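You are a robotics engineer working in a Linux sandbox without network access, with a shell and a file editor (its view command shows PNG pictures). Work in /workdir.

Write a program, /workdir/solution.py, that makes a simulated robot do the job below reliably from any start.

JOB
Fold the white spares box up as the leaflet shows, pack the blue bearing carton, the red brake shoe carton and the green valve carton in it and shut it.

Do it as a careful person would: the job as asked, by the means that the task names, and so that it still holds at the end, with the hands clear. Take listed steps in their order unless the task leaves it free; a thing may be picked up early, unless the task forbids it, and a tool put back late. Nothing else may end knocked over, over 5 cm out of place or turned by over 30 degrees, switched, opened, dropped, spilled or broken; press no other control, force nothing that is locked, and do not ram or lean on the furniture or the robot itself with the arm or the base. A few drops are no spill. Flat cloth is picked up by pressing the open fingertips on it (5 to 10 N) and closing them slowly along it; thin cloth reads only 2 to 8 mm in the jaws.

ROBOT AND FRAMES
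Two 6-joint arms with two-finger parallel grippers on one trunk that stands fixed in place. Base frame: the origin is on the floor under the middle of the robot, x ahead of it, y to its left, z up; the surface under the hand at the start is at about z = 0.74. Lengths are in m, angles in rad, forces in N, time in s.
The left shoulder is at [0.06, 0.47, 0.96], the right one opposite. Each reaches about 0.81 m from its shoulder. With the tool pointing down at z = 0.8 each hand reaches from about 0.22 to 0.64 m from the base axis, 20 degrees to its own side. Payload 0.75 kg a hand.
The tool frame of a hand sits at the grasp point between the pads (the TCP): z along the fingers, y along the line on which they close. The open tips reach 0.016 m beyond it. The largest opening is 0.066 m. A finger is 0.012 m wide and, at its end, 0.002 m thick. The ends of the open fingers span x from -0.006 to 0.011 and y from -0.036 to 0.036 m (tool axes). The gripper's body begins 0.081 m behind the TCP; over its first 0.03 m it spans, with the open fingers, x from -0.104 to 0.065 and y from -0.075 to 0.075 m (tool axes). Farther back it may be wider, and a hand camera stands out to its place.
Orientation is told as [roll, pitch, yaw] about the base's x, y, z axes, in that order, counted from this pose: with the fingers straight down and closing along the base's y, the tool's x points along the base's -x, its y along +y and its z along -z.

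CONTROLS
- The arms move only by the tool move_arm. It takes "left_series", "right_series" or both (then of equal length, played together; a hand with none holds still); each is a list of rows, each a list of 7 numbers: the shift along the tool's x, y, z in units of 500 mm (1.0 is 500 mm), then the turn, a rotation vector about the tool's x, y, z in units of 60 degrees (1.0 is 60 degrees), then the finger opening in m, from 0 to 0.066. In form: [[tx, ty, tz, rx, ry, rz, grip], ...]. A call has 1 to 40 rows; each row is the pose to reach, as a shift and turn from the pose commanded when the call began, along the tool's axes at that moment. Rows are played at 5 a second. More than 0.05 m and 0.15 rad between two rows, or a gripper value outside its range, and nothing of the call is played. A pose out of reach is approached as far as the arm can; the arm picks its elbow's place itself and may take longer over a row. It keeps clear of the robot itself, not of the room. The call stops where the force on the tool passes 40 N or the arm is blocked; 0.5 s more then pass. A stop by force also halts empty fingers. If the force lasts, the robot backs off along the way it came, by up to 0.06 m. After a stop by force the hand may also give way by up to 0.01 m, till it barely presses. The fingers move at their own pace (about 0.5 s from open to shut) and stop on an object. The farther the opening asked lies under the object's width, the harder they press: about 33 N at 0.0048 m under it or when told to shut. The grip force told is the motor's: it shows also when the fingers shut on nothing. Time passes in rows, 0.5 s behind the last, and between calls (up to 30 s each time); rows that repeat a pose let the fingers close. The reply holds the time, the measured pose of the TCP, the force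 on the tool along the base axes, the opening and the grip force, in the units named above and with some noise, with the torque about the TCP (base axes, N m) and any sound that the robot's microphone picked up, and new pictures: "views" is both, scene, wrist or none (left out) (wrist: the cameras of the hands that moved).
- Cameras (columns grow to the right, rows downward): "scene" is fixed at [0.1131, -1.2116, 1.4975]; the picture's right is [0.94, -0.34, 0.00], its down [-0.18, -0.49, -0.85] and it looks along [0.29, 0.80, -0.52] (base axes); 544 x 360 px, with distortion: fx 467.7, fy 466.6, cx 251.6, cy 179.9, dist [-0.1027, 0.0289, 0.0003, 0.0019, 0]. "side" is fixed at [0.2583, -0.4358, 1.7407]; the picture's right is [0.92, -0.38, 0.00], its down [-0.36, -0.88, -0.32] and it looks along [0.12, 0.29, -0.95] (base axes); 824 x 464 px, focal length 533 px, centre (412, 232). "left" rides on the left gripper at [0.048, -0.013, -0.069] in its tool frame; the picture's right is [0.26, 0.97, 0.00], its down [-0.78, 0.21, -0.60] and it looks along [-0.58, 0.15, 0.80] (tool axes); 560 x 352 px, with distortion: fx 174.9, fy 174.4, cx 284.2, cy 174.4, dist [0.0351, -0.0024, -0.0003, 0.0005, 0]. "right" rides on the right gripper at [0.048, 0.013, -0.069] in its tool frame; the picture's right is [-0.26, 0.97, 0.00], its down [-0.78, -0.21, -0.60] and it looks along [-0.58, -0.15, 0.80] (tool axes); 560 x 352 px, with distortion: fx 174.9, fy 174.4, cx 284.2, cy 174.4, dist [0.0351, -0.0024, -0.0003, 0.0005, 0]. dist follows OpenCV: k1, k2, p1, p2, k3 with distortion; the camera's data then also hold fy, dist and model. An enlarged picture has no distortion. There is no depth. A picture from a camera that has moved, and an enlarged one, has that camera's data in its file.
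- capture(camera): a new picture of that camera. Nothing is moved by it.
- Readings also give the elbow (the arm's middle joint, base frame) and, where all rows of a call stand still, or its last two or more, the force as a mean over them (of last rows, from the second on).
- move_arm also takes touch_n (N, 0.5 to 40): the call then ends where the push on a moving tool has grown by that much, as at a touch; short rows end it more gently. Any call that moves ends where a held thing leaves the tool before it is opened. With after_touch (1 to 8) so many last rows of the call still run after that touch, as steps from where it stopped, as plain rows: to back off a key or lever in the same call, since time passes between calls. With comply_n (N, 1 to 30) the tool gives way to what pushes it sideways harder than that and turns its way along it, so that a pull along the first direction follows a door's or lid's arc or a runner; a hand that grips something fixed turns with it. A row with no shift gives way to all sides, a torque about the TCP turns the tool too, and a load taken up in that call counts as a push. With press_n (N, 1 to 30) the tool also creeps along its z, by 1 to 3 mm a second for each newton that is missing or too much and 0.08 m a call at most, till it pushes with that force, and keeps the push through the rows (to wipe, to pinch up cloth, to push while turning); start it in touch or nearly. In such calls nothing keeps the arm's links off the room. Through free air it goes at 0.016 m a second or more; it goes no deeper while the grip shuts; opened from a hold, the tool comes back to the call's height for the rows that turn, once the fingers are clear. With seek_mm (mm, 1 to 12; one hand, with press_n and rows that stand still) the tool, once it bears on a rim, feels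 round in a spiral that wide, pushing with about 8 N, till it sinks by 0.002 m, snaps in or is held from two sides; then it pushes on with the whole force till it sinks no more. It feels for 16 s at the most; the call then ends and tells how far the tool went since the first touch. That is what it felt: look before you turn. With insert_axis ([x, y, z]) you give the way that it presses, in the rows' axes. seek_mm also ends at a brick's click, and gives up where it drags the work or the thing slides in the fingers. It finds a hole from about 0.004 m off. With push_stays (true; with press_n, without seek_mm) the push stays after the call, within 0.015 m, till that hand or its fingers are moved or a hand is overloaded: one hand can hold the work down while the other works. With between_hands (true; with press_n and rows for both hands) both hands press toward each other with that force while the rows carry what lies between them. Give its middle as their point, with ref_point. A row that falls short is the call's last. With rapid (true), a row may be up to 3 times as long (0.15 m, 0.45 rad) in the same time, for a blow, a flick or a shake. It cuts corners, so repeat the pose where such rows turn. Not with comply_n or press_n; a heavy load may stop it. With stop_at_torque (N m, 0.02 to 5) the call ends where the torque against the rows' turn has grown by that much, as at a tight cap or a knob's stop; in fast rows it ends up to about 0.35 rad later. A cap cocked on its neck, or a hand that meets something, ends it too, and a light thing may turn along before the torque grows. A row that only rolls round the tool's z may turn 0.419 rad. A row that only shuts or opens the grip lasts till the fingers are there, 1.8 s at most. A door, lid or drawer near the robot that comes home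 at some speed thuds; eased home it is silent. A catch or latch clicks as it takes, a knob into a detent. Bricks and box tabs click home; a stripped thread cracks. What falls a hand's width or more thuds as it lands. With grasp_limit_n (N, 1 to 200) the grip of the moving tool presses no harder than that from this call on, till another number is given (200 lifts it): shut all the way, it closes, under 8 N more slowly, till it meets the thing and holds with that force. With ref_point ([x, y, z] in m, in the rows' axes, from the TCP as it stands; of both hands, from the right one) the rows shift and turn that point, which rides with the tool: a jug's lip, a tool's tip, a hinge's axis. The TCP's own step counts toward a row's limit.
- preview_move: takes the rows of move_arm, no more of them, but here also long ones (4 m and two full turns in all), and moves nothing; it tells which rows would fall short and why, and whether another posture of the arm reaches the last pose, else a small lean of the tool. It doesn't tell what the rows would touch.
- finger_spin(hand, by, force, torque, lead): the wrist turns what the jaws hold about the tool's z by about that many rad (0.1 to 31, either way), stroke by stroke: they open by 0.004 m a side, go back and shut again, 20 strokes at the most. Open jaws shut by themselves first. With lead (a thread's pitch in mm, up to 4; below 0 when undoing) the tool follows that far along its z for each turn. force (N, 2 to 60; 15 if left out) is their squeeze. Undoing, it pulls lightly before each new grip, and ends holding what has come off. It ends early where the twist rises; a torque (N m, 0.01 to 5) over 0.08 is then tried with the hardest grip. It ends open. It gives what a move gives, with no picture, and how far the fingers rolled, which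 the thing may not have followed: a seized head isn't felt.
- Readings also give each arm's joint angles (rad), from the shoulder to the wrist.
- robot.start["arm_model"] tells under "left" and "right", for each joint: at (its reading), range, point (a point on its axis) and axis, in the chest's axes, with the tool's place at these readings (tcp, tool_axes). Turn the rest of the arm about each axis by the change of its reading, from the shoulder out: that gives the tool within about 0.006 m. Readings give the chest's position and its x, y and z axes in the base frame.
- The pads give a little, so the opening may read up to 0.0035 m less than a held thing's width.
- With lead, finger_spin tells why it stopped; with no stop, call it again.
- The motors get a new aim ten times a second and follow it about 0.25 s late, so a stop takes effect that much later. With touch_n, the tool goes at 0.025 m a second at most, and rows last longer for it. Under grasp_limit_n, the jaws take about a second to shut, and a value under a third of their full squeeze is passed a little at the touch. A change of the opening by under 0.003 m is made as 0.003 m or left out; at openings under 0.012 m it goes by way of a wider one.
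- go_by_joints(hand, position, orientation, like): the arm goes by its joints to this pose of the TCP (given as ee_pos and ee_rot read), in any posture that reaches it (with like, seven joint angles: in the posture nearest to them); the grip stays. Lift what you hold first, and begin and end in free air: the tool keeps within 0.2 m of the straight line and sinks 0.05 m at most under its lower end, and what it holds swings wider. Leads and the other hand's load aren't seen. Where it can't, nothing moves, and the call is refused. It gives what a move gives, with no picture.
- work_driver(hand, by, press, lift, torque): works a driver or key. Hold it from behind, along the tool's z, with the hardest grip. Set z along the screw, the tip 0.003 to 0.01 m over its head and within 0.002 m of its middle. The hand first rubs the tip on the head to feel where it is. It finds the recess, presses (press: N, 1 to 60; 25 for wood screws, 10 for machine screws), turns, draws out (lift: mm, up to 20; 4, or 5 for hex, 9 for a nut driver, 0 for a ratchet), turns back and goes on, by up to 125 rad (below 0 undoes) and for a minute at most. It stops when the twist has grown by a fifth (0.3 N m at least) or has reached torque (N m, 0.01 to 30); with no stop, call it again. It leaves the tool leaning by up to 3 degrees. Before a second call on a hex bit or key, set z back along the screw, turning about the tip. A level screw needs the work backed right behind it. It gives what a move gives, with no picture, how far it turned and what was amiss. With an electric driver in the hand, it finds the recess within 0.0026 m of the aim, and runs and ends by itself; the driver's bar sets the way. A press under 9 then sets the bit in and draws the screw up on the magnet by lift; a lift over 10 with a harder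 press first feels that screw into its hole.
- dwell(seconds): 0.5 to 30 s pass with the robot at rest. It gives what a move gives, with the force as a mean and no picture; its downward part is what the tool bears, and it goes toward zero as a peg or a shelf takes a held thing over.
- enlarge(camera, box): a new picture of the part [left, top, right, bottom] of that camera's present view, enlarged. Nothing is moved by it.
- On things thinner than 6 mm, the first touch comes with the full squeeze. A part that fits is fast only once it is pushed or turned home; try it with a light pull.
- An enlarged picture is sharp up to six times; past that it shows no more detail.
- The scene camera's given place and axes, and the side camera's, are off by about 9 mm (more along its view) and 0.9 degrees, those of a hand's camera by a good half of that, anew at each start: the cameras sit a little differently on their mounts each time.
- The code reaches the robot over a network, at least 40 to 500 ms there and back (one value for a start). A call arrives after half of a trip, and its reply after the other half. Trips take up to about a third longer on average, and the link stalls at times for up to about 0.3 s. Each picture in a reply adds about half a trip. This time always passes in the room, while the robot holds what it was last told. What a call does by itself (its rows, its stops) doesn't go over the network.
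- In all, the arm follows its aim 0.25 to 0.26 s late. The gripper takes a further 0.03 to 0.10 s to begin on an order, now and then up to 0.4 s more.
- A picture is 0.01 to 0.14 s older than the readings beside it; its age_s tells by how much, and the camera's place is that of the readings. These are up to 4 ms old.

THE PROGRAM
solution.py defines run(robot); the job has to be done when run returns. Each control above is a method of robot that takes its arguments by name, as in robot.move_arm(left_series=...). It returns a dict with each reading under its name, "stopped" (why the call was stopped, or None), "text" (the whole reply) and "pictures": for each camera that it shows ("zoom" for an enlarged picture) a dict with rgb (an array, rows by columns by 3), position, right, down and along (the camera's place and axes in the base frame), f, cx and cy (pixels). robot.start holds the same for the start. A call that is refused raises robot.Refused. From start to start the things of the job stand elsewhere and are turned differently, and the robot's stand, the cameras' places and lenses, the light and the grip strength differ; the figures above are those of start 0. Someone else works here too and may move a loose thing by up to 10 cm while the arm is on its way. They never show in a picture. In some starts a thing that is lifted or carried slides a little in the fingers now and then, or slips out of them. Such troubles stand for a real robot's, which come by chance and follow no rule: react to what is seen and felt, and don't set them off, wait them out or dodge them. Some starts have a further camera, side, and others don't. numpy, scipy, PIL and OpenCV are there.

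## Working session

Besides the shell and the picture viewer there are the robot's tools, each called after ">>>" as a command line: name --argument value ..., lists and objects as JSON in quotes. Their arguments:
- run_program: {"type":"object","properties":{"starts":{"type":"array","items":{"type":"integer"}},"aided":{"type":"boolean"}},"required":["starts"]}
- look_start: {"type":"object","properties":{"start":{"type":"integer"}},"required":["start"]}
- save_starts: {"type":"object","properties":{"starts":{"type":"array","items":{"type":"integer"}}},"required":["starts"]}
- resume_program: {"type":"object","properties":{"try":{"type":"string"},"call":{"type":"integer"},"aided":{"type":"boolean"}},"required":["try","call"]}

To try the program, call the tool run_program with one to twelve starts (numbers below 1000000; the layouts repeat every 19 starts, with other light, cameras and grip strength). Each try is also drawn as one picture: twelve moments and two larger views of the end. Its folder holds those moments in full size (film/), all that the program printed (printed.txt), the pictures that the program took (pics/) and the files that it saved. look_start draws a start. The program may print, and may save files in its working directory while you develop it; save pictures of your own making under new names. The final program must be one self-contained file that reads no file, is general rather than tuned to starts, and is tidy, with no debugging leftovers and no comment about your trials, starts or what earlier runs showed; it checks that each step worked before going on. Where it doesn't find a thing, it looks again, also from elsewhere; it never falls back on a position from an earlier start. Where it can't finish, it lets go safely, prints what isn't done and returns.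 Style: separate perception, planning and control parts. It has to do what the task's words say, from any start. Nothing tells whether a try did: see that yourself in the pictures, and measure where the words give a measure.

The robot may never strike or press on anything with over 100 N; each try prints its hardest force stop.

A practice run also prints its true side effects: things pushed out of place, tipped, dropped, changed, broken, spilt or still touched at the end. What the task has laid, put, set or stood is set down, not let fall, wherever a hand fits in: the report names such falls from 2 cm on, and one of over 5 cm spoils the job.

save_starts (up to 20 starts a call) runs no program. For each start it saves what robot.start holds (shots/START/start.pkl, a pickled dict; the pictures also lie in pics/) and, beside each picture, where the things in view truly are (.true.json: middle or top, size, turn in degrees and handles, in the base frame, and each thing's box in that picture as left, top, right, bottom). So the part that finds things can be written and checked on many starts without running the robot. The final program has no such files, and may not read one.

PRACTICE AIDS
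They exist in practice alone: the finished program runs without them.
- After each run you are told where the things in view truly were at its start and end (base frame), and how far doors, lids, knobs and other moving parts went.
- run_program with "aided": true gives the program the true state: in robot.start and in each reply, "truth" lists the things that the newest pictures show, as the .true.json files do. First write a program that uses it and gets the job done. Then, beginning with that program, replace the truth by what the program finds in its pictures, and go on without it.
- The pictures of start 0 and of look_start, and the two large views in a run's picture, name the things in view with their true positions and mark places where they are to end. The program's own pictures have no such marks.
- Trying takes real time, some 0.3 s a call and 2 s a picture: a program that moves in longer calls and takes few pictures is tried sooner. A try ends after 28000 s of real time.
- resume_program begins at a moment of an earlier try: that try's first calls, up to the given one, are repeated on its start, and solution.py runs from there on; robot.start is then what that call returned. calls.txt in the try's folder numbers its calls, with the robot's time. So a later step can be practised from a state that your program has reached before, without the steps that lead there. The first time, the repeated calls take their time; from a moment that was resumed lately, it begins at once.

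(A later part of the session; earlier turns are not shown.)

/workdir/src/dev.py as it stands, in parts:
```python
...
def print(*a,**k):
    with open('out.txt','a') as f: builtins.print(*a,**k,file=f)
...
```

>>> run_program --starts '[500,501,502,503,504,505,506,507,508,509]'

```text
start 500: the program ran to its end; ended at 1349 s after 684 calls; force stops 0; side effects: none; picture: runs/080_start500/film.png
truly, at the start (base frame, m): white spares box middle [0.465, -0.078, 0.741], turned -167.0 degrees; blue bearing carton middle [0.474, 0.309, 0.749], turned 86.0 degrees; white spares box inside top [0.466, -0.08, 0.743], turned -167.0 degrees; red brake shoe carton middle [0.422, 0.231, 0.749], turned -10.0 degrees; green valve carton middle [0.639, 0.15, 0.749], turned 103.0 degrees; white spares box inner wall middle [0.427, 0.085, 0.741], turned to -0.0 degrees (shut 90.0, open 0.0); white spares box wall top middle [0.434, 0.057, 0.741], turned to -0.0 degrees (shut 90.0, open 0.0); grey hip guide middle [0.385, 0.422, 0.781], turned -90.0 degrees; white spares box front wall middle [0.441, 0.027, 0.741], turned to -0.0 degrees (shut 90.0, open 0.0); white spares box right side middle [0.341, -0.107, 0.741], turned to 0.0 degrees (shut 90.0, open 0.0); white spares box right front ear middle [0.316, -0.002, 0.741], turned to -0.0 degrees (shut 90.0, open 0.0); white spares box right back ear middle [0.365, -0.212, 0.741], turned to 0.0 degrees (shut 90.0, open 0.0); grey hip guide middle [0.53, 0.422, 0.781], turned -90.0 degrees; white spares box left front ear middle [0.566, 0.056, 0.741], turned to -0.0 degrees (shut 90.0, open 0.0); green foam cell middle [0.36, 0.495, 0.768], turned -88.0 degrees; yellow foam cell middle [0.443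, 0.495, 0.762], turned -88.0 degrees
truly, at the end (base frame, m): white spares box middle [0.374, -0.086, 0.741], turned -170.0 degrees; blue bearing carton middle [0.337, -0.062, 0.752], turned 99.0 degrees; white spares box inside top [0.374, -0.088, 0.743], turned -170.0 degrees; red brake shoe carton middle [0.403, -0.064, 0.752], turned -81.0 degrees; green valve carton middle [0.36, -0.125, 0.752], turned 100.0 degrees; white spares box lid middle [0.375, -0.093, 0.791], turned to 94.6 degrees (shut 90.0, open 0.0); white spares box wall top middle [0.361, -0.008, 0.795], turned to 84.4 degrees (shut 90.0, open 0.0); white spares box inner wall middle [0.361, -0.012, 0.769], turned to 94.8 degrees (shut 90.0, open 0.0); white spares box lid flap middle [0.362, -0.017, 0.766], turned to 85.9 degrees (shut 90.0, open 0.0); white spares box front wall middle [0.36, -0.005, 0.768], turned to 89.5 degrees (shut 90.0, open 0.0); white spares box right lid wing middle [0.278, -0.107, 0.771], turned to 88.1 degrees (shut 90.0, open 0.0); white spares box right side middle [0.274, -0.103, 0.768], turned to 89.7 degrees (shut 90.0, open 0.0); white spares box right front ear middle [0.289, -0.021, 0.768], turned to 89.6 degrees (shut 90.0, open 0.0); white spares box back wall middle [0.388, -0.167, 0.768], turned to 87.8 degrees (shut 90.0, open 0.0); white spares box right back ear middle [0.316, -0.175, 0.768], turned to 89.5 degrees (shut 90.0, open 0.0); white spares box left lid wing middle [0.471, -0.074, 0.771], turned to 88.1 degrees (shut 90.0, open 0.0)
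truly, parts that move: white spares box inner wall turns from 90 (shut) to 0 (open) degrees: -0 at the start, -0 to 137.1 on the way, 94.8 at the end; white spares box wall top turns from 90 (shut) to 0 (open) degrees: -0 at the start, -0.5 to 86.3 on the way, 84.4 at the end; white spares box front wall turns from 90 (shut) to 0 (open) degrees: -0 at the start, -2.5 to 90.6 on the way, 89.5 at the end; white spares box right side turns from 90 (shut) to 0 (open) degrees: 0 at the start, 0 to 143.6 on the way, 89.7 at the end; white spares box right front ear turns from 90 (shut) to 0 (open) degrees: -0 at the start, -16.2 to 153.7 on the way, 89.6 at the end; white spares box right back ear turns from 90 (shut) to 0 (open) degrees: 0 at the start, -16.5 to 153.4 on the way, 89.5 at the end; white spares box left front ear turns from 90 (shut) to 0 (open) degrees: -0 at the start, -16.9 to 154 on the way, 89.6 at the end; white spares box back wall turns from 90 (shut) to 0 (open) degrees: -0 at the start, -0.7 to 90.5 on the way, 87.8 at the end
The box is folded, packed and shut.

start 501: the program ran to its end; ended at 1355 s after 712 calls; force stops 1, the hardest at 40 N; side effects: none; picture: runs/080_start501/film.png
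truly, at the start (base frame, m): white spares box middle [0.401, -0.135, 0.741], turned -159.0 degrees; blue bearing carton middle [0.592, 0.085, 0.749], turned -136.0 degrees; white spares box inside top [0.402, -0.137, 0.743], turned -159.0 degrees; red brake shoe carton middle [0.37, 0.16, 0.749], turned 50.0 degrees; green valve carton middle [0.483, 0.133, 0.749], turned 67.0 degrees; grey hip guide middle [0.335, 0.272, 0.781], turned -90.0 degrees; grey hip guide middle [0.48, 0.272, 0.781], turned -90.0 degrees; yellow foam cell middle [0.393, 0.345, 0.762], turned -88.0 degrees; green foam cell middle [0.31, 0.345, 0.768], turned -88.0 degrees; green foam cell middle [0.476, 0.345, 0.768], turned -87.0 degrees; white spares box right side middle [0.281, -0.18, 0.741], turned to 0.0 degrees (shut 90.0, open 0.0); white spares box inner wall middle [0.342, 0.022, 0.741], turned to -0.0 degrees (shut 90.0, open 0.0); orange knee pommel middle [0.587, 0.255, 0.782], turned -90.0 degrees; white spares box right front ear middle [0.244, -0.079, 0.741], turned to -0.0 degrees (shut 90.0, open 0.0); white spares box wall top middle [0.353, -0.006, 0.741], turned to -0.0 degrees (shut 90.0, open 0.0); white spares box front wall middle [0.363, -0.034, 0.741], turned to -0.0 degrees (shut 90.0, open 0.0)
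truly, at the end (base frame, m): white spares box middle [0.369, -0.092, 0.741], turned -169.0 degrees; blue bearing carton middle [0.332, -0.068, 0.752], turned 101.0 degrees; white spares box inside top [0.369, -0.094, 0.743], turned -169.0 degrees; red brake shoe carton middle [0.398, -0.066, 0.752], turned 101.0 degrees; green valve carton middle [0.355, -0.129, 0.752], turned 101.0 degrees; white spares box lid middle [0.37, -0.098, 0.792], turned to 93.0 degrees (shut 90.0, open 0.0); white spares box wall top middle [0.354, -0.015, 0.795], turned to 84.5 degrees (shut 90.0, open 0.0); white spares box inner wall middle [0.355, -0.019, 0.769], turned to 94.7 degrees (shut 90.0, open 0.0); white spares box lid flap middle [0.356, -0.022, 0.767], turned to 87.0 degrees (shut 90.0, open 0.0); white spares box front wall middle [0.353, -0.012, 0.768], turned to 89.5 degrees (shut 90.0, open 0.0); white spares box right lid wing middle [0.274, -0.114, 0.771], turned to 88.1 degrees (shut 90.0, open 0.0); white spares box right side middle [0.269, -0.111, 0.768], turned to 89.7 degrees (shut 90.0, open 0.0); white spares box right front ear middle [0.283, -0.029, 0.768], turned to 89.6 degrees (shut 90.0, open 0.0); white spares box back wall middle [0.384, -0.172, 0.768], turned to 89.0 degrees (shut 90.0, open 0.0); white spares box right back ear middle [0.313, -0.183, 0.768], turned to 89.6 degrees (shut 90.0, open 0.0); white spares box left lid wing middle [0.465, -0.077, 0.771], turned to 88.1 degrees (shut 90.0, open 0.0)
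truly, parts that move: white spares box right side turns from 90 (shut) to 0 (open) degrees: 0 at the start, 0 to 142.7 on the way, 89.7 at the end; white spares box inner wall turns from 90 (shut) to 0 (open) degrees: -0 at the start, -0 to 137.8 on the way, 94.7 at the end; white spares box right front ear turns from 90 (shut) to 0 (open) degrees: -0 at the start, -13.8 to 153.1 on the way, 89.6 at the end; white spares box wall top turns from 90 (shut) to 0 (open) degrees: -0 at the start, -3.1 to 86.6 on the way, 84.5 at the end; white spares box front wall turns from 90 (shut) to 0 (open) degrees: -0 at the start, -1.5 to 90.6 on the way, 89.5 at the end; white spares box right back ear turns from 90 (shut) to 0 (open) degrees: 0 at the start, -14 to 153.8 on the way, 89.6 at the end; white spares box back wall turns from 90 (shut) to 0 (open) degrees: -0 at the start, -0.4 to 90.5 on the way, 89 at the end; white spares box right lid wing turns from 90 (shut) to 0 (open) degrees: 0 at the start, 0 to 146.4 on the way, 88.1 at the end
Starting this step afresh: stopped in row 5 (right hand): the force on the tool passed its limit at 40 N (the readings are from after the stop); the commanded pose is now the measured one
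The box is folded, packed and shut.

start 502: the program ran to its end; ended at 1323 s after 663 calls; force stops 0; side effects: none; picture: runs/080_start502/film.png
truly, at the start (base frame, m): white spares box middle [0.379, -0.065, 0.741], turned 176.0 degrees; blue bearing carton middle [0.342, 0.287, 0.749], turned -153.0 degrees; white spares box inside top [0.378, -0.066, 0.743], turned 176.0 degrees; red brake shoe carton middle [0.615, 0.103, 0.749], turned 151.0 degrees; green valve carton middle [0.647, 0.198, 0.749], turned -63.0 degrees; white spares box right side middle [0.251, -0.056, 0.741], turned to 0.0 degrees (shut 90.0, open 0.0); white spares box back wall middle [0.371, -0.173, 0.741], turned to -0.0 degrees (shut 90.0, open 0.0); white spares box front wall middle [0.386, 0.043, 0.741], turned to -0.0 degrees (shut 90.0, open 0.0); white spares box right back ear middle [0.243, -0.163, 0.741], turned to 0.0 degrees (shut 90.0, open 0.0); white spares box right front ear middle [0.258, 0.052, 0.741], turned to -0.0 degrees (shut 90.0, open 0.0); white spares box wall top middle [0.388, 0.073, 0.741], turned to -0.0 degrees (shut 90.0, open 0.0); white spares box left side middle [0.506, -0.073, 0.741], turned to 0.0 degrees (shut 90.0, open 0.0); white spares box inner wall middle [0.39, 0.103, 0.741], turned to -0.0 degrees (shut 90.0, open 0.0); white spares box left back ear middle [0.499, -0.181, 0.741], turned to 0.0 degrees (shut 90.0, open 0.0); white spares box lid middle [0.364, -0.275, 0.741], turned to 0.0 degrees (shut 90.0, open 0.0); white spares box left front ear middle [0.514, 0.034, 0.741], turned to -0.0 degrees (shut 90.0, open 0.0)
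truly, at the end (base frame, m): white spares box middle [0.378, -0.085, 0.741], turned -168.0 degrees; blue bearing carton middle [0.34, -0.064, 0.752], turned 102.0 degrees; white spares box inside top [0.378, -0.086, 0.743], turned -168.0 degrees; red brake shoe carton middle [0.406, -0.065, 0.752], turned 102.0 degrees; green valve carton middle [0.362, -0.129, 0.752], turned -78.0 degrees; white spares box lid middle [0.379, -0.092, 0.795], turned to 92.1 degrees (shut 90.0, open 0.0); white spares box wall top middle [0.362, -0.008, 0.795], turned to 84.1 degrees (shut 90.0, open 0.0); white spares box lid flap middle [0.363, -0.016, 0.773], turned to 87.6 degrees (shut 90.0, open 0.0); white spares box right lid wing middle [0.283, -0.109, 0.774], turned to 88.0 degrees (shut 90.0, open 0.0); white spares box inner wall middle [0.363, -0.012, 0.769], turned to 95.1 degrees (shut 90.0, open 0.0); white spares box front wall middle [0.361, -0.005, 0.768], turned to 89.5 degrees (shut 90.0, open 0.0); white spares box right side middle [0.278, -0.106, 0.768], turned to 89.7 degrees (shut 90.0, open 0.0); white spares box right front ear middle [0.291, -0.023, 0.768], turned to 89.6 degrees (shut 90.0, open 0.0); white spares box back wall middle [0.395, -0.166, 0.768], turned to 87.6 degrees (shut 90.0, open 0.0); white spares box left lid wing middle [0.474, -0.068, 0.774], turned to 88.0 degrees (shut 90.0, open 0.0); white spares box right back ear middle [0.323, -0.176, 0.768], turned to 89.5 degrees (shut 90.0, open 0.0)
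truly, parts that move: white spares box right side turns from 90 (shut) to 0 (open) degrees: 0 at the start, 0 to 142.7 on the way, 89.7 at the end; white spares box back wall turns from 90 (shut) to 0 (open) degrees: -0 at the start, -0.5 to 90.5 on the way, 87.6 at the end; white spares box front wall turns from 90 (shut) to 0 (open) degrees: -0 at the start, -1.1 to 90.6 on the way, 89.5 at the end; white spares box right back ear turns from 90 (shut) to 0 (open) degrees: 0 at the start, -14 to 154 on the way, 89.5 at the end; white spares box right front ear turns from 90 (shut) to 0 (open) degrees: -0 at the start, -13.8 to 153.5 on the way, 89.6 at the end; white spares box wall top turns from 90 (shut) to 0 (open) degrees: -0 at the start, -0.2 to 85.9 on the way, 84.1 at the end; white spares box left side turns from 90 (shut) to 0 (open) degrees: 0 at the start, 0 to 145.1 on the way, 89.7 at the end; white spares box inner wall turns from 90 (shut) to 0 (open) degrees: -0 at the start, -0 to 138.2 on the way, 95.1 at the end
The box is folded, packed and shut.

start 503: the program ran to its end; ended at 1410 s after 706 calls; force stops 0; side effects: none; picture: runs/080_start503/film.png
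truly, at the start (base frame, m): white spares box middle [0.42, -0.123, 0.741], turned 168.0 degrees; blue bearing carton middle [0.577, 0.089, 0.749], turned 13.0 degrees; white spares box inside top [0.419, -0.125, 0.743], turned 168.0 degrees; red brake shoe carton middle [0.442, 0.21, 0.749], turned 23.0 degrees; green valve carton middle [0.593, 0.209, 0.749], turned -141.0 degrees; grey hip guide middle [0.335, 0.372, 0.781], turned -90.0 degrees; white spares box inner wall middle [0.454, 0.041, 0.741], turned to -0.0 degrees (shut 90.0, open 0.0); grey hip guide middle [0.48, 0.372, 0.781], turned -90.0 degrees; white spares box right front ear middle [0.317, 0.009, 0.741], turned to -0.0 degrees (shut 90.0, open 0.0); white spares box wall top middle [0.448, 0.012, 0.741], turned to -0.0 degrees (shut 90.0, open 0.0); white spares box right side middle [0.294, -0.096, 0.741], turned to 0.0 degrees (shut 90.0, open 0.0); white spares box front wall middle [0.442, -0.017, 0.741], turned to -0.0 degrees (shut 90.0, open 0.0); white spares box right back ear middle [0.272, -0.202, 0.741], turned to 0.0 degrees (shut 90.0, open 0.0); white spares box back wall middle [0.397, -0.229, 0.741], turned to -0.0 degrees (shut 90.0, open 0.0); orange knee pommel middle [0.587, 0.355, 0.782], turned -90.0 degrees; yellow foam cell middle [0.393, 0.445, 0.762], turned -88.0 degrees
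truly, at the end (base frame, m): white spares box middle [0.382, -0.081, 0.741], turned -169.0 degrees; blue bearing carton middle [0.343, -0.058, 0.752], turned -79.0 degrees; white spares box inside top [0.382, -0.083, 0.743], turned -169.0 degrees; red brake shoe carton middle [0.411, -0.056, 0.752], turned -79.0 degrees; green valve carton middle [0.368, -0.125, 0.752], turned 101.0 degrees; white spares box lid middle [0.383, -0.088, 0.791], turned to 94.7 degrees (shut 90.0, open 0.0); white spares box wall top middle [0.367, -0.004, 0.795], turned to 86.5 degrees (shut 90.0, open 0.0); white spares box inner wall middle [0.367, -0.008, 0.769], turned to 92.7 degrees (shut 90.0, open 0.0); white spares box lid flap middle [0.368, -0.012, 0.766], turned to 85.4 degrees (shut 90.0, open 0.0); white spares box front wall middle [0.366, -0.001, 0.768], turned to 89.5 degrees (shut 90.0, open 0.0); white spares box right lid wing middle [0.287, -0.105, 0.771], turned to 88.1 degrees (shut 90.0, open 0.0); white spares box right front ear middle [0.296, -0.018, 0.768], turned to 89.6 degrees (shut 90.0, open 0.0); white spares box right side middle [0.282, -0.101, 0.768], turned to 89.7 degrees (shut 90.0, open 0.0); white spares box back wall middle [0.398, -0.162, 0.768], turned to 87.8 degrees (shut 90.0, open 0.0); white spares box right back ear middle [0.326, -0.172, 0.768], turned to 89.5 degrees (shut 90.0, open 0.0); white spares box left front ear middle [0.438, 0.01, 0.768], turned to 89.6 degrees (shut 90.0, open 0.0)
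truly, parts that move: white spares box inner wall turns from 90 (shut) to 0 (open) degrees: -0 at the start, -0 to 137.9 on the way, 92.7 at the end; white spares box right front ear turns from 90 (shut) to 0 (open) degrees: -0 at the start, -20.3 to 153.9 on the way, 89.6 at the end; white spares box wall top turns from 90 (shut) to 0 (open) degrees: -0 at the start, -3.1 to 88.9 on the way, 86.5 at the end; white spares box right side turns from 90 (shut) to 0 (open) degrees: 0 at the start, 0 to 145 on the way, 89.7 at the end; white spares box front wall turns from 90 (shut) to 0 (open) degrees: -0 at the start, -1.7 to 90.8 on the way, 89.5 at the end; white spares box right back ear turns from 90 (shut) to 0 (open) degrees: 0 at the start, -20.6 to 153.4 on the way, 89.5 at the end; white spares box back wall turns from 90 (shut) to 0 (open) degrees: -0 at the start, -0.8 to 90.5 on the way, 87.8 at the end; white spares box right lid wing turns from 90 (shut) to 0 (open) degrees: 0 at the start, 0 to 146.2 on the way, 88.1 at the end
The box is folded, packed and shut.

start 504: the program ran to its end; ended at 1361 s after 658 calls; force stops 0; side effects: none; picture: runs/080_start504/film.png
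truly, at the start (base frame, m): white spares box middle [0.429, -0.116, 0.741], turned 162.0 degrees; blue bearing carton middle [0.37, 0.15, 0.749], turned 15.0 degrees; white spares box inside top [0.428, -0.118, 0.743], turned 162.0 degrees; red brake shoe carton middle [0.39, 0.242, 0.749], turned 164.0 degrees; green valve carton middle [0.52, 0.217, 0.749], turned 27.0 degrees; white spares box right side middle [0.307, -0.076, 0.741], turned to 0.0 degrees (shut 90.0, open 0.0); white spares box right back ear middle [0.273, -0.178, 0.741], turned to 0.0 degrees (shut 90.0, open 0.0); white spares box right front ear middle [0.341, 0.026, 0.741], turned to -0.0 degrees (shut 90.0, open 0.0); grey hip guide middle [0.335, 0.372, 0.781], turned -90.0 degrees; white spares box back wall middle [0.395, -0.219, 0.741], turned to -0.0 degrees (shut 90.0, open 0.0); white spares box right lid wing middle [0.25, -0.283, 0.741], turned to 0.0 degrees (shut 90.0, open 0.0); white spares box inner wall middle [0.481, 0.043, 0.741], turned to -0.0 degrees (shut 90.0, open 0.0); white spares box wall top middle [0.472, 0.015, 0.741], turned to -0.0 degrees (shut 90.0, open 0.0); white spares box front wall middle [0.463, -0.013, 0.741], turned to -0.0 degrees (shut 90.0, open 0.0); grey hip guide middle [0.48, 0.372, 0.781], turned -90.0 degrees; white spares box lid middle [0.362, -0.317, 0.741], turned to 0.0 degrees (shut 90.0, open 0.0)
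truly, at the end (base frame, m): white spares box middle [0.383, -0.086, 0.741], turned -168.0 degrees; blue bearing carton middle [0.346, -0.065, 0.752], turned -78.0 degrees; white spares box inside top [0.383, -0.087, 0.743], turned -168.0 degrees; red brake shoe carton middle [0.412, -0.063, 0.752], turned 102.0 degrees; green valve carton middle [0.37, -0.132, 0.752], turned -77.0 degrees; white spares box lid middle [0.384, -0.091, 0.791], turned to 93.4 degrees (shut 90.0, open 0.0); white spares box wall top middle [0.366, -0.009, 0.795], turned to 84.8 degrees (shut 90.0, open 0.0); white spares box inner wall middle [0.367, -0.013, 0.769], turned to 94.3 degrees (shut 90.0, open 0.0); white spares box lid flap middle [0.368, -0.016, 0.766], turned to 86.6 degrees (shut 90.0, open 0.0); white spares box front wall middle [0.365, -0.006, 0.768], turned to 89.5 degrees (shut 90.0, open 0.0); white spares box right lid wing middle [0.288, -0.11, 0.771], turned to 88.1 degrees (shut 90.0, open 0.0); white spares box right side middle [0.283, -0.107, 0.768], turned to 89.7 degrees (shut 90.0, open 0.0); white spares box right front ear middle [0.295, -0.024, 0.768], turned to 89.6 degrees (shut 90.0, open 0.0); white spares box back wall middle [0.4, -0.166, 0.768], turned to 89.1 degrees (shut 90.0, open 0.0); white spares box right back ear middle [0.329, -0.177, 0.768], turned to 89.7 degrees (shut 90.0, open 0.0); white spares box left front ear middle [0.437, 0.006, 0.768], turned to 89.6 degrees (shut 90.0, open 0.0)
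truly, parts that move: white spares box right side turns from 90 (shut) to 0 (open) degrees: 0 at the start, 0 to 143.6 on the way, 89.7 at the end; white spares box right back ear turns from 90 (shut) to 0 (open) degrees: 0 at the start, -16.7 to 154.2 on the way, 89.7 at the end; white spares box right front ear turns from 90 (shut) to 0 (open) degrees: -0 at the start, -16.4 to 153.1 on the way, 89.6 at the end; white spares box back wall turns from 90 (shut) to 0 (open) degrees: -0 at the start, -0.4 to 90.5 on the way, 89.1 at the end; white spares box right lid wing turns from 90 (shut) to 0 (open) degrees: 0 at the start, 0 to 146 on the way, 88.1 at the end; white spares box inner wall turns from 90 (shut) to 0 (open) degrees: -0 at the start, -0 to 135.6 on the way, 94.3 at the end; white spares box wall top turns from 90 (shut) to 0 (open) degrees: -0 at the start, -3.1 to 86.6 on the way, 84.8 at the end; white spares box front wall turns from 90 (shut) to 0 (open) degrees: -0 at the start, -2.1 to 90.6 on the way, 89.5 at the end
The box is folded, packed and shut.

start 505: the program ran to its end; ended at 1277 s after 656 calls; force stops 1, the hardest at 40 N; side effects: none; picture: runs/080_start505/film.png
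truly, at the start (base frame, m): white spares box middle [0.388, -0.193, 0.741], turned -168.0 degrees; blue bearing carton middle [0.476, 0.068, 0.749], turned -160.0 degrees; white spares box inside top [0.389, -0.195, 0.743], turned -168.0 degrees; red brake shoe carton middle [0.321, 0.146, 0.749], turned -36.0 degrees; green valve carton middle [0.495, 0.155, 0.749], turned 14.0 degrees; white spares box back wall middle [0.411, -0.299, 0.741], turned to -0.0 degrees (shut 90.0, open 0.0); white spares box right back ear middle [0.286, -0.326, 0.741], turned to 0.0 degrees (shut 90.0, open 0.0); white spares box right side middle [0.263, -0.221, 0.741], turned to 0.0 degrees (shut 90.0, open 0.0); white spares box left back ear middle [0.536, -0.271, 0.741], turned to 0.0 degrees (shut 90.0, open 0.0); white spares box left side middle [0.513, -0.166, 0.741], turned to 0.0 degrees (shut 90.0, open 0.0); white spares box lid middle [0.433, -0.4, 0.741], turned to 0.0 degrees (shut 90.0, open 0.0); white spares box front wall middle [0.365, -0.087, 0.741], turned to -0.0 degrees (shut 90.0, open 0.0); white spares box inner wall middle [0.352, -0.03, 0.741], turned to -0.0 degrees (shut 90.0, open 0.0); grey hip guide middle [0.335, 0.272, 0.781], turned -90.0 degrees; white spares box wall top middle [0.359, -0.058, 0.741], turned to -0.0 degrees (shut 90.0, open 0.0); white spares box right lid wing middle [0.319, -0.428, 0.741], turned to 0.0 degrees (shut 90.0, open 0.0)
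truly, at the end (base frame, m): white spares box middle [0.382, -0.08, 0.741], turned -168.0 degrees; blue bearing carton middle [0.345, -0.056, 0.752], turned 102.0 degrees; white spares box inside top [0.382, -0.082, 0.743], turned -168.0 degrees; red brake shoe carton middle [0.412, -0.053, 0.752], turned -78.0 degrees; green valve carton middle [0.368, -0.123, 0.752], turned -78.0 degrees; white spares box lid middle [0.383, -0.087, 0.792], turned to 94.2 degrees (shut 90.0, open 0.0); white spares box wall top middle [0.365, -0.003, 0.795], turned to 84.7 degrees (shut 90.0, open 0.0); white spares box inner wall middle [0.366, -0.007, 0.769], turned to 94.5 degrees (shut 90.0, open 0.0); white spares box lid flap middle [0.367, -0.011, 0.767], turned to 85.6 degrees (shut 90.0, open 0.0); white spares box right lid wing middle [0.287, -0.105, 0.771], turned to 88.1 degrees (shut 90.0, open 0.0); white spares box front wall middle [0.365, 0.0, 0.768], turned to 89.5 degrees (shut 90.0, open 0.0); white spares box right side middle [0.283, -0.101, 0.768], turned to 89.7 degrees (shut 90.0, open 0.0); white spares box right front ear middle [0.295, -0.019, 0.768], turned to 89.6 degrees (shut 90.0, open 0.0); white spares box back wall middle [0.399, -0.161, 0.768], turned to 87.7 degrees (shut 90.0, open 0.0); white spares box right back ear middle [0.328, -0.172, 0.768], turned to 89.5 degrees (shut 90.0, open 0.0); white spares box left lid wing middle [0.478, -0.064, 0.771], turned to 88.1 degrees (shut 90.0, open 0.0)
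truly, parts that move: white spares box back wall turns from 90 (shut) to 0 (open) degrees: -0 at the start, -0.5 to 90.5 on the way, 87.7 at the end; white spares box right back ear turns from 90 (shut) to 0 (open) degrees: 0 at the start, -14.9 to 153.8 on the way, 89.5 at the end; white spares box right side turns from 90 (shut) to 0 (open) degrees: 0 at the start, 0 to 143.1 on the way, 89.7 at the end; white spares box left back ear turns from 90 (shut) to 0 (open) degrees: 0 at the start, -20 to 154.1 on the way, 89.5 at the end; white spares box left side turns from 90 (shut) to 0 (open) degrees: 0 at the start, 0 to 144.9 on the way, 89.7 at the end; white spares box lid turns from 90 (shut) to 0 (open) degrees: 0 at the start, -0.2 to 94.5 on the way, 94.2 at the end; white spares box front wall turns from 90 (shut) to 0 (open) degrees: -0 at the start, -1.7 to 90.7 on the way, 89.5 at the end; white spares box inner wall turns from 90 (shut) to 0 (open) degrees: -0 at the start, -0 to 138.4 on the way, 94.5 at the end
Starting this step afresh: stopped in row 3 (right hand): the force on the tool passed its limit at 40 N (the readings are from after the stop); the commanded pose is now the measured one
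The box is folded, packed and shut.

start 506: the program ran to its end; ended at 1540 s after 706 calls; force stops 0; side effects: none; picture: runs/080_start506/film.png
truly, at the start (base frame, m): white spares box middle [0.399, -0.092, 0.741], turned -170.0 degrees; blue bearing carton middle [0.573, 0.081, 0.749], turned -76.0 degrees; white spares box inside top [0.399, -0.094, 0.743], turned -170.0 degrees; red brake shoe carton middle [0.368, 0.18, 0.749], turned -60.0 degrees; green valve carton middle [0.508, 0.16, 0.749], turned 95.0 degrees; white spares box inner wall middle [0.37, 0.073, 0.741], turned to -0.0 degrees (shut 90.0, open 0.0); white spares box wall top middle [0.375, 0.044, 0.741], turned to -0.0 degrees (shut 90.0, open 0.0); grey hip guide middle [0.335, 0.372, 0.781], turned -90.0 degrees; white spares box front wall middle [0.38, 0.015, 0.741], turned to -0.0 degrees (shut 90.0, open 0.0); white spares box right side middle [0.273, -0.114, 0.741], turned to 0.0 degrees (shut 90.0, open 0.0); grey hip guide middle [0.48, 0.372, 0.781], turned -90.0 degrees; white spares box right back ear middle [0.291, -0.22, 0.741], turned to 0.0 degrees (shut 90.0, open 0.0); white spares box left front ear middle [0.506, 0.036, 0.741], turned to -0.0 degrees (shut 90.0, open 0.0); white spares box back wall middle [0.417, -0.199, 0.741], turned to -0.0 degrees (shut 90.0, open 0.0); white spares box right front ear middle [0.254, -0.008, 0.741], turned to -0.0 degrees (shut 90.0, open 0.0); orange knee pommel middle [0.587, 0.355, 0.782], turned -90.0 degrees
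truly, at the end (base frame, m): white spares box middle [0.377, -0.085, 0.741], turned -169.0 degrees; blue bearing carton middle [0.34, -0.063, 0.752], turned -79.0 degrees; white spares box inside top [0.377, -0.087, 0.743], turned -169.0 degrees; red brake shoe carton middle [0.408, -0.064, 0.752], turned -79.0 degrees; green valve carton middle [0.362, -0.129, 0.752], turned 101.0 degrees; white spares box lid middle [0.378, -0.091, 0.792], turned to 93.3 degrees (shut 90.0, open 0.0); white spares box wall top middle [0.362, -0.008, 0.795], turned to 84.1 degrees (shut 90.0, open 0.0); white spares box inner wall middle [0.363, -0.012, 0.769], turned to 95.1 degrees (shut 90.0, open 0.0); white spares box lid flap middle [0.364, -0.016, 0.767], turned to 86.7 degrees (shut 90.0, open 0.0); white spares box front wall middle [0.361, -0.005, 0.768], turned to 89.5 degrees (shut 90.0, open 0.0); white spares box right lid wing middle [0.281, -0.107, 0.771], turned to 88.1 degrees (shut 90.0, open 0.0); white spares box right side middle [0.277, -0.104, 0.768], turned to 89.7 degrees (shut 90.0, open 0.0); white spares box right front ear middle [0.291, -0.022, 0.768], turned to 89.6 degrees (shut 90.0, open 0.0); white spares box back wall middle [0.392, -0.166, 0.768], turned to 88.7 degrees (shut 90.0, open 0.0); white spares box right back ear middle [0.32, -0.176, 0.768], turned to 89.6 degrees (shut 90.0, open 0.0); white spares box left lid wing middle [0.473, -0.071, 0.771], turned to 88.1 degrees (shut 90.0, open 0.0)
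truly, parts that move: white spares box inner wall turns from 90 (shut) to 0 (open) degrees: -0 at the start, -0 to 137.3 on the way, 95.1 at the end; white spares box wall top turns from 90 (shut) to 0 (open) degrees: -0 at the start, -0.4 to 85.9 on the way, 84.1 at the end; white spares box front wall turns from 90 (shut) to 0 (open) degrees: -0 at the start, -3 to 90.8 on the way, 89.5 at the end; white spares box right side turns from 90 (shut) to 0 (open) degrees: 0 at the start, 0 to 143.7 on the way, 89.7 at the end; white spares box right back ear turns from 90 (shut) to 0 (open) degrees: 0 at the start, -17 to 153.8 on the way, 89.6 at the end; white spares box left front ear turns from 90 (shut) to 0 (open) degrees: -0 at the start, -19.3 to 153.6 on the way, 89.6 at the end; white spares box back wall turns from 90 (shut) to 0 (open) degrees: -0 at the start, -1 to 90.5 on the way, 88.7 at the end; white spares box right front ear turns from 90 (shut) to 0 (open) degrees: -0 at the start, -16.7 to 153.6 on the way, 89.6 at the end
The box is folded, packed and shut.

start 507: the program ran to its end; ended at 1237 s after 614 calls; force stops 0; side effects: none; picture: runs/080_start507/film.png
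truly, at the start (base frame, m): white spares box middle [0.404, -0.007, 0.741], turned 157.0 degrees; blue bearing carton middle [0.299, 0.227, 0.749], turned -175.0 degrees; white spares box inside top [0.403, -0.009, 0.743], turned 157.0 degrees; red brake shoe carton middle [0.319, 0.3, 0.749], turned 17.0 degrees; green valve carton middle [0.569, 0.26, 0.749], turned -44.0 degrees; grey hip guide middle [0.335, 0.422, 0.781], turned -90.0 degrees; white spares box right side middle [0.286, 0.044, 0.741], turned to 0.0 degrees (shut 90.0, open 0.0); white spares box right back ear middle [0.244, -0.055, 0.741], turned to 0.0 degrees (shut 90.0, open 0.0); grey hip guide middle [0.48, 0.422, 0.781], turned -90.0 degrees; white spares box back wall middle [0.361, -0.106, 0.741], turned to -0.0 degrees (shut 90.0, open 0.0); green foam cell middle [0.31, 0.495, 0.768], turned -88.0 degrees; yellow foam cell middle [0.393, 0.495, 0.762], turned -88.0 degrees; white spares box right front ear middle [0.329, 0.142, 0.741], turned to -0.0 degrees (shut 90.0, open 0.0); white spares box right lid wing middle [0.211, -0.157, 0.741], turned to 0.0 degrees (shut 90.0, open 0.0); green foam cell middle [0.476, 0.495, 0.768], turned -87.0 degrees; white spares box lid middle [0.32, -0.201, 0.741], turned to -0.0 degrees (shut 90.0, open 0.0)
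truly, at the end (base frame, m): white spares box middle [0.382, -0.085, 0.741], turned -167.0 degrees; blue bearing carton middle [0.343, -0.066, 0.752], turned 103.0 degrees; white spares box inside top [0.382, -0.087, 0.743], turned -167.0 degrees; red brake shoe carton middle [0.409, -0.063, 0.752], turned -77.0 degrees; green valve carton middle [0.367, -0.13, 0.752], turned -77.0 degrees; white spares box lid middle [0.383, -0.092, 0.791], turned to 94.6 degrees (shut 90.0, open 0.0); white spares box wall top middle [0.364, -0.009, 0.795], turned to 85.8 degrees (shut 90.0, open 0.0); white spares box inner wall middle [0.365, -0.012, 0.769], turned to 93.4 degrees (shut 90.0, open 0.0); white spares box lid flap middle [0.366, -0.017, 0.766], turned to 85.2 degrees (shut 90.0, open 0.0); white spares box right lid wing middle [0.287, -0.111, 0.771], turned to 88.1 degrees (shut 90.0, open 0.0); white spares box front wall middle [0.364, -0.006, 0.768], turned to 89.5 degrees (shut 90.0, open 0.0); white spares box right side middle [0.282, -0.108, 0.768], turned to 89.7 degrees (shut 90.0, open 0.0); white spares box right front ear middle [0.294, -0.025, 0.768], turned to 89.6 degrees (shut 90.0, open 0.0); white spares box back wall middle [0.4, -0.166, 0.768], turned to 87.8 degrees (shut 90.0, open 0.0); white spares box right back ear middle [0.328, -0.178, 0.768], turned to 89.5 degrees (shut 90.0, open 0.0); white spares box left lid wing middle [0.478, -0.069, 0.771], turned to 88.1 degrees (shut 90.0, open 0.0)
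truly, parts that move: white spares box right side turns from 90 (shut) to 0 (open) degrees: 0 at the start, 0 to 143 on the way, 89.7 at the end; white spares box right back ear turns from 90 (shut) to 0 (open) degrees: 0 at the start, -14.6 to 154 on the way, 89.5 at the end; white spares box back wall turns from 90 (shut) to 0 (open) degrees: -0 at the start, -0.7 to 90.5 on the way, 87.8 at the end; white spares box right front ear turns from 90 (shut) to 0 (open) degrees: -0 at the start, -14.4 to 153.4 on the way, 89.6 at the end; white spares box right lid wing turns from 90 (shut) to 0 (open) degrees: 0 at the start, 0 to 147 on the way, 88.1 at the end; white spares box lid turns from 90 (shut) to 0 (open) degrees: -0 at the start, -0.6 to 94.7 on the way, 94.6 at the end; white spares box lid flap turns from 90 (shut) to 0 (open) degrees: 0 at the start, 0 to 143.6 on the way, 85.2 at the end; white spares box left lid wing turns from 90 (shut) to 0 (open) degrees: 0 at the start, 0 to 145.6 on the way, 88.1 at the end
The box is folded, packed and shut.

start 508: the program ran to its end; ended at 1257 s after 641 calls; force stops 0; side effects: none; picture: runs/080_start508/film.png
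truly, at the start (base frame, m): white spares box middle [0.412, -0.08, 0.741], turned -178.0 degrees; blue bearing carton middle [0.394, 0.205, 0.749], turned -106.0 degrees; white spares box inside top [0.412, -0.081, 0.743], turned -178.0 degrees; red brake shoe carton middle [0.492, 0.198, 0.749], turned 65.0 degrees; green valve carton middle [0.638, 0.104, 0.749], turned 80.0 degrees; grey hip guide middle [0.335, 0.272, 0.781], turned -90.0 degrees; grey hip guide middle [0.48, 0.272, 0.781], turned -90.0 degrees; green foam cell middle [0.31, 0.345, 0.768], turned -88.0 degrees; yellow foam cell middle [0.393, 0.345, 0.762], turned -88.0 degrees; white spares box right side middle [0.284, -0.083, 0.741], turned to 0.0 degrees (shut 90.0, open 0.0); white spares box inner wall middle [0.407, 0.088, 0.741], turned to -0.0 degrees (shut 90.0, open 0.0); white spares box right back ear middle [0.287, -0.191, 0.741], turned to 0.0 degrees (shut 90.0, open 0.0); green foam cell middle [0.476, 0.345, 0.768], turned -87.0 degrees; white spares box back wall middle [0.415, -0.188, 0.741], turned to -0.0 degrees (shut 90.0, open 0.0); white spares box wall top middle [0.408, 0.059, 0.741], turned to -0.0 degrees (shut 90.0, open 0.0); white spares box right front ear middle [0.281, 0.024, 0.741], turned to -0.0 degrees (shut 90.0, open 0.0)
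truly, at the end (base frame, m): white spares box middle [0.379, -0.08, 0.741], turned -168.0 degrees; blue bearing carton middle [0.342, -0.06, 0.752], turned -78.0 degrees; white spares box inside top [0.379, -0.082, 0.743], turned -168.0 degrees; red brake shoe carton middle [0.407, -0.058, 0.752], turned 102.0 degrees; green valve carton middle [0.365, -0.125, 0.752], turned 102.0 degrees; white spares box lid middle [0.38, -0.087, 0.796], turned to 91.5 degrees (shut 90.0, open 0.0); white spares box wall top middle [0.363, -0.003, 0.795], turned to 85.3 degrees (shut 90.0, open 0.0); white spares box lid flap middle [0.364, -0.012, 0.775], turned to 88.1 degrees (shut 90.0, open 0.0); white spares box right lid wing middle [0.284, -0.104, 0.775], turned to 88.0 degrees (shut 90.0, open 0.0); white spares box inner wall middle [0.363, -0.007, 0.769], turned to 93.9 degrees (shut 90.0, open 0.0); white spares box front wall middle [0.362, 0.0, 0.768], turned to 89.5 degrees (shut 90.0, open 0.0); white spares box right side middle [0.279, -0.101, 0.768], turned to 89.6 degrees (shut 90.0, open 0.0); white spares box right front ear middle [0.292, -0.018, 0.768], turned to 89.6 degrees (shut 90.0, open 0.0); white spares box back wall middle [0.396, -0.161, 0.768], turned to 87.5 degrees (shut 90.0, open 0.0); white spares box left lid wing middle [0.475, -0.064, 0.775], turned to 88.0 degrees (shut 90.0, open 0.0); white spares box right back ear middle [0.324, -0.172, 0.768], turned to 89.5 degrees (shut 90.0, open 0.0)
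truly, parts that move: white spares box right side turns from 90 (shut) to 0 (open) degrees: 0 at the start, 0 to 143.6 on the way, 89.6 at the end; white spares box inner wall turns from 90 (shut) to 0 (open) degrees: -0 at the start, -0 to 136.7 on the way, 93.9 at the end; white spares box right back ear turns from 90 (shut) to 0 (open) degrees: 0 at the start, -16.6 to 153.6 on the way, 89.5 at the end; white spares box back wall turns from 90 (shut) to 0 (open) degrees: -0 at the start, -0.6 to 90.5 on the way, 87.5 at the end; white spares box wall top turns from 90 (shut) to 0 (open) degrees: -0 at the start, -0.1 to 86.9 on the way, 85.3 at the end; white spares box right front ear turns from 90 (shut) to 0 (open) degrees: -0 at the start, -16.4 to 153.5 on the way, 89.6 at the end; white spares box right lid wing turns from 90 (shut) to 0 (open) degrees: 0 at the start, 0 to 146.6 on the way, 88 at the end; white spares box lid turns from 90 (shut) to 0 (open) degrees: 0 at the start, -0.4 to 94 on the way, 91.5 at the end
The box is folded, packed and shut.

start 509: the program ran to its end; ended at 1164 s after 570 calls; force stops 0; side effects: none; picture: runs/080_start509/film.png
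truly, at the start (base frame, m): white spares box middle [0.451, -0.132, 0.741], turned 174.0 degrees; blue bearing carton middle [0.444, 0.27, 0.749], turned 96.0 degrees; white spares box inside top [0.451, -0.134, 0.743], turned 174.0 degrees; red brake shoe carton middle [0.469, 0.134, 0.749], turned 119.0 degrees; green valve carton middle [0.58, 0.256, 0.749], turned -63.0 degrees; white spares box right side middle [0.323, -0.12, 0.741], turned to 0.0 degrees (shut 90.0, open 0.0); white spares box right front ear middle [0.334, -0.013, 0.741], turned to -0.0 degrees (shut 90.0, open 0.0); white spares box right back ear middle [0.313, -0.227, 0.741], turned to 0.0 degrees (shut 90.0, open 0.0); white spares box front wall middle [0.462, -0.024, 0.741], turned to -0.0 degrees (shut 90.0, open 0.0); white spares box wall top middle [0.465, 0.005, 0.741], turned to -0.0 degrees (shut 90.0, open 0.0); white spares box inner wall middle [0.468, 0.034, 0.741], turned to -0.0 degrees (shut 90.0, open 0.0); white spares box back wall middle [0.44, -0.24, 0.741], turned to -0.0 degrees (shut 90.0, open 0.0); white spares box right lid wing middle [0.313, -0.334, 0.741], turned to 0.0 degrees (shut 90.0, open 0.0); grey hip guide middle [0.385, 0.422, 0.781], turned -90.0 degrees; white spares box left side middle [0.579, -0.145, 0.741], turned to 0.0 degrees (shut 90.0, open 0.0); white spares box lid middle [0.43, -0.342, 0.741], turned to 0.0 degrees (shut 90.0, open 0.0)
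truly, at the end (base frame, m): white spares box middle [0.384, -0.086, 0.741], turned -168.0 degrees; blue bearing carton middle [0.347, -0.063, 0.752], turned 102.0 degrees; white spares box inside top [0.384, -0.087, 0.743], turned -168.0 degrees; red brake shoe carton middle [0.412, -0.062, 0.752], turned 102.0 degrees; green valve carton middle [0.37, -0.128, 0.752], turned -78.0 degrees; white spares box lid middle [0.385, -0.092, 0.791], turned to 94.5 degrees (shut 90.0, open 0.0); white spares box wall top middle [0.367, -0.009, 0.795], turned to 85.9 degrees (shut 90.0, open 0.0); white spares box inner wall middle [0.368, -0.013, 0.769], turned to 93.3 degrees (shut 90.0, open 0.0); white spares box lid flap middle [0.369, -0.018, 0.766], turned to 87.0 degrees (shut 90.0, open 0.0); white spares box front wall middle [0.366, -0.006, 0.768], turned to 89.5 degrees (shut 90.0, open 0.0); white spares box right lid wing middle [0.289, -0.111, 0.771], turned to 88.1 degrees (shut 90.0, open 0.0); white spares box right side middle [0.284, -0.107, 0.768], turned to 89.7 degrees (shut 90.0, open 0.0); white spares box right front ear middle [0.297, -0.024, 0.768], turned to 89.6 degrees (shut 90.0, open 0.0); white spares box back wall middle [0.401, -0.166, 0.768], turned to 87.9 degrees (shut 90.0, open 0.0); white spares box right back ear middle [0.33, -0.178, 0.768], turned to 89.5 degrees (shut 90.0, open 0.0); white spares box left lid wing middle [0.48, -0.069, 0.771], turned to 88.1 degrees (shut 90.0, open 0.0)
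truly, parts that move: white spares box right side turns from 90 (shut) to 0 (open) degrees: 0 at the start, 0 to 145.1 on the way, 89.7 at the end; white spares box right front ear turns from 90 (shut) to 0 (open) degrees: -0 at the start, -20.4 to 153.3 on the way, 89.6 at the end; white spares box right back ear turns from 90 (shut) to 0 (open) degrees: 0 at the start, -20.6 to 153.4 on the way, 89.5 at the end; white spares box front wall turns from 90 (shut) to 0 (open) degrees: -0 at the start, -2.4 to 90.5 on the way, 89.5 at the end; white spares box wall top turns from 90 (shut) to 0 (open) degrees: -0 at the start, -0.3 to 88.2 on the way, 85.9 at the end; white spares box inner wall turns from 90 (shut) to 0 (open) degrees: -0 at the start, -0 to 136 on the way, 93.3 at the end; white spares box back wall turns from 90 (shut) to 0 (open) degrees: -0 at the start, -0.6 to 90.5 on the way, 87.9 at the end; white spares box right lid wing turns from 90 (shut) to 0 (open) degrees: 0 at the start, 0 to 146.2 on the way, 88.1 at the end
The box is folded, packed and shut.
```

```bash
cd /workdir; python3 - <<'E'
from PIL import Image, ImageDraw
import glob
W,H=300,240
M=Image.new('RGB',(W*5,H*2))
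for i,d in enumerate(sorted(glob.glob('runs/080_*'))):
    f=sorted(glob.glob(d+'/pics/*zoom*.png'))[-1]
    im=Image.open(f).convert('RGB'); im.thumbnail((W,H)); ImageDraw.Draw(im).text((3,3),d[-3:],fill='red'); M.paste(im,(W*(i%5),H*(i//5)))
M.save('v/ends080.png')
E
grep -n -i "stopped" runs/080_start501/calls.txt runs/080_start505/calls.txt | cut -c1-250; head -5 runs/080_start501/calls.txt | cut -c1-250
```

```text
1 1.4 s move_arm
2 1.4 s capture
3 2.2 s capture
4 4.2 s move_arm
5 4.3 s capture
```

View /workdir/v/ends080.png

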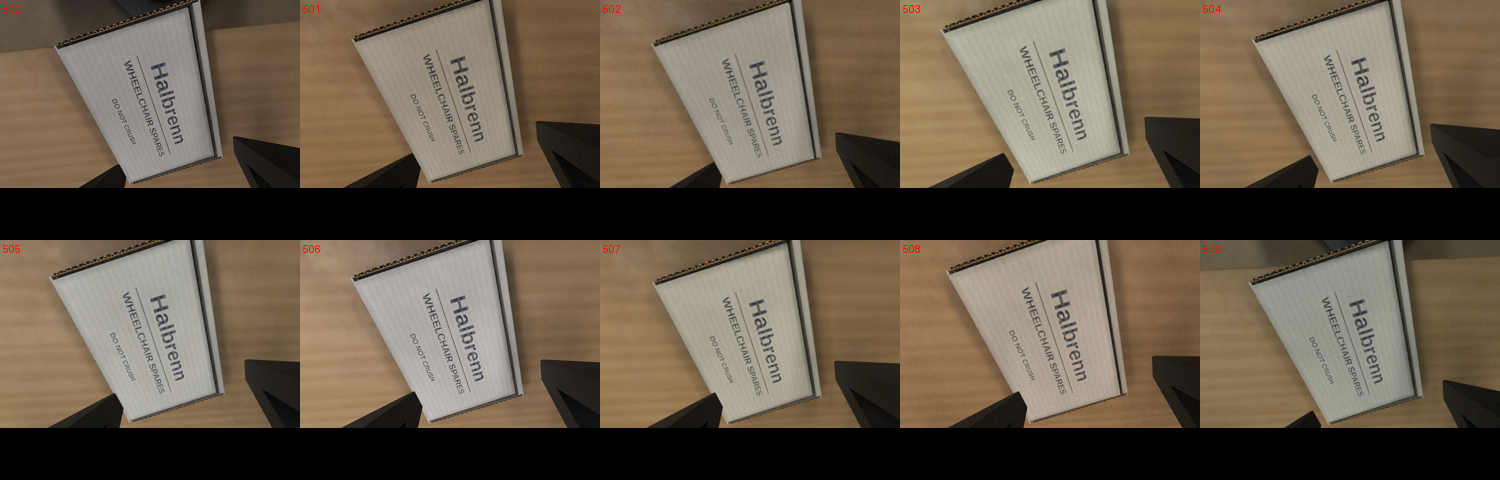

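View /workdir/runs/080_start508/film.png

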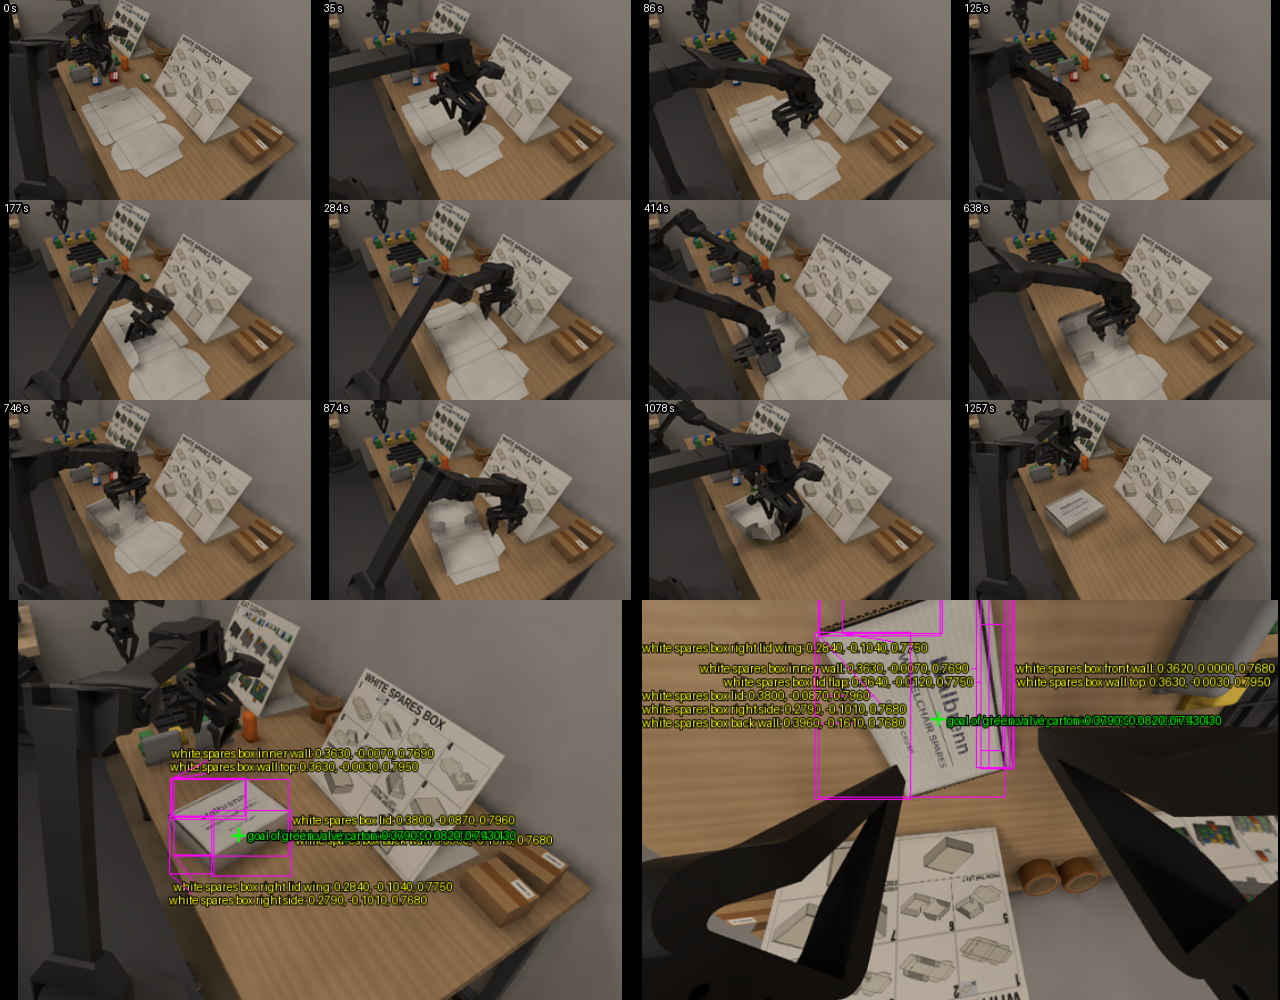

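```bash
cd /workdir; cmp solution.py old/solution_b.py && cat > solution.py <<'E'
def run(robot):
    def show(r):
        print(r.get("time"), [(t["name"][17:], t["now"]) for t in r.get("truth", []) if t["name"][17:] in ("lid", "back wall", "lid flap", "wall top", "front wall")])
    for s in (0.5, 2, 5, 10, 30, 30, 30, 30):
        robot.dwell(seconds=s)
        show(robot.capture(camera="right"))
E
tail -12 runs/080_start508/calls.txt
```

```text
630 1232.3 s move_arm
631 1234.9 s move_arm
632 1239.5 s dwell
633 1242.2 s move_arm
634 1244.5 s move_arm
635 1244.6 s capture
636 1248.1 s move_arm
637 1248.2 s capture
638 1254.0 s move_arm
639 1257.1 s move_arm
640 1257.2 s capture
641 1257.4 s enlarge
```

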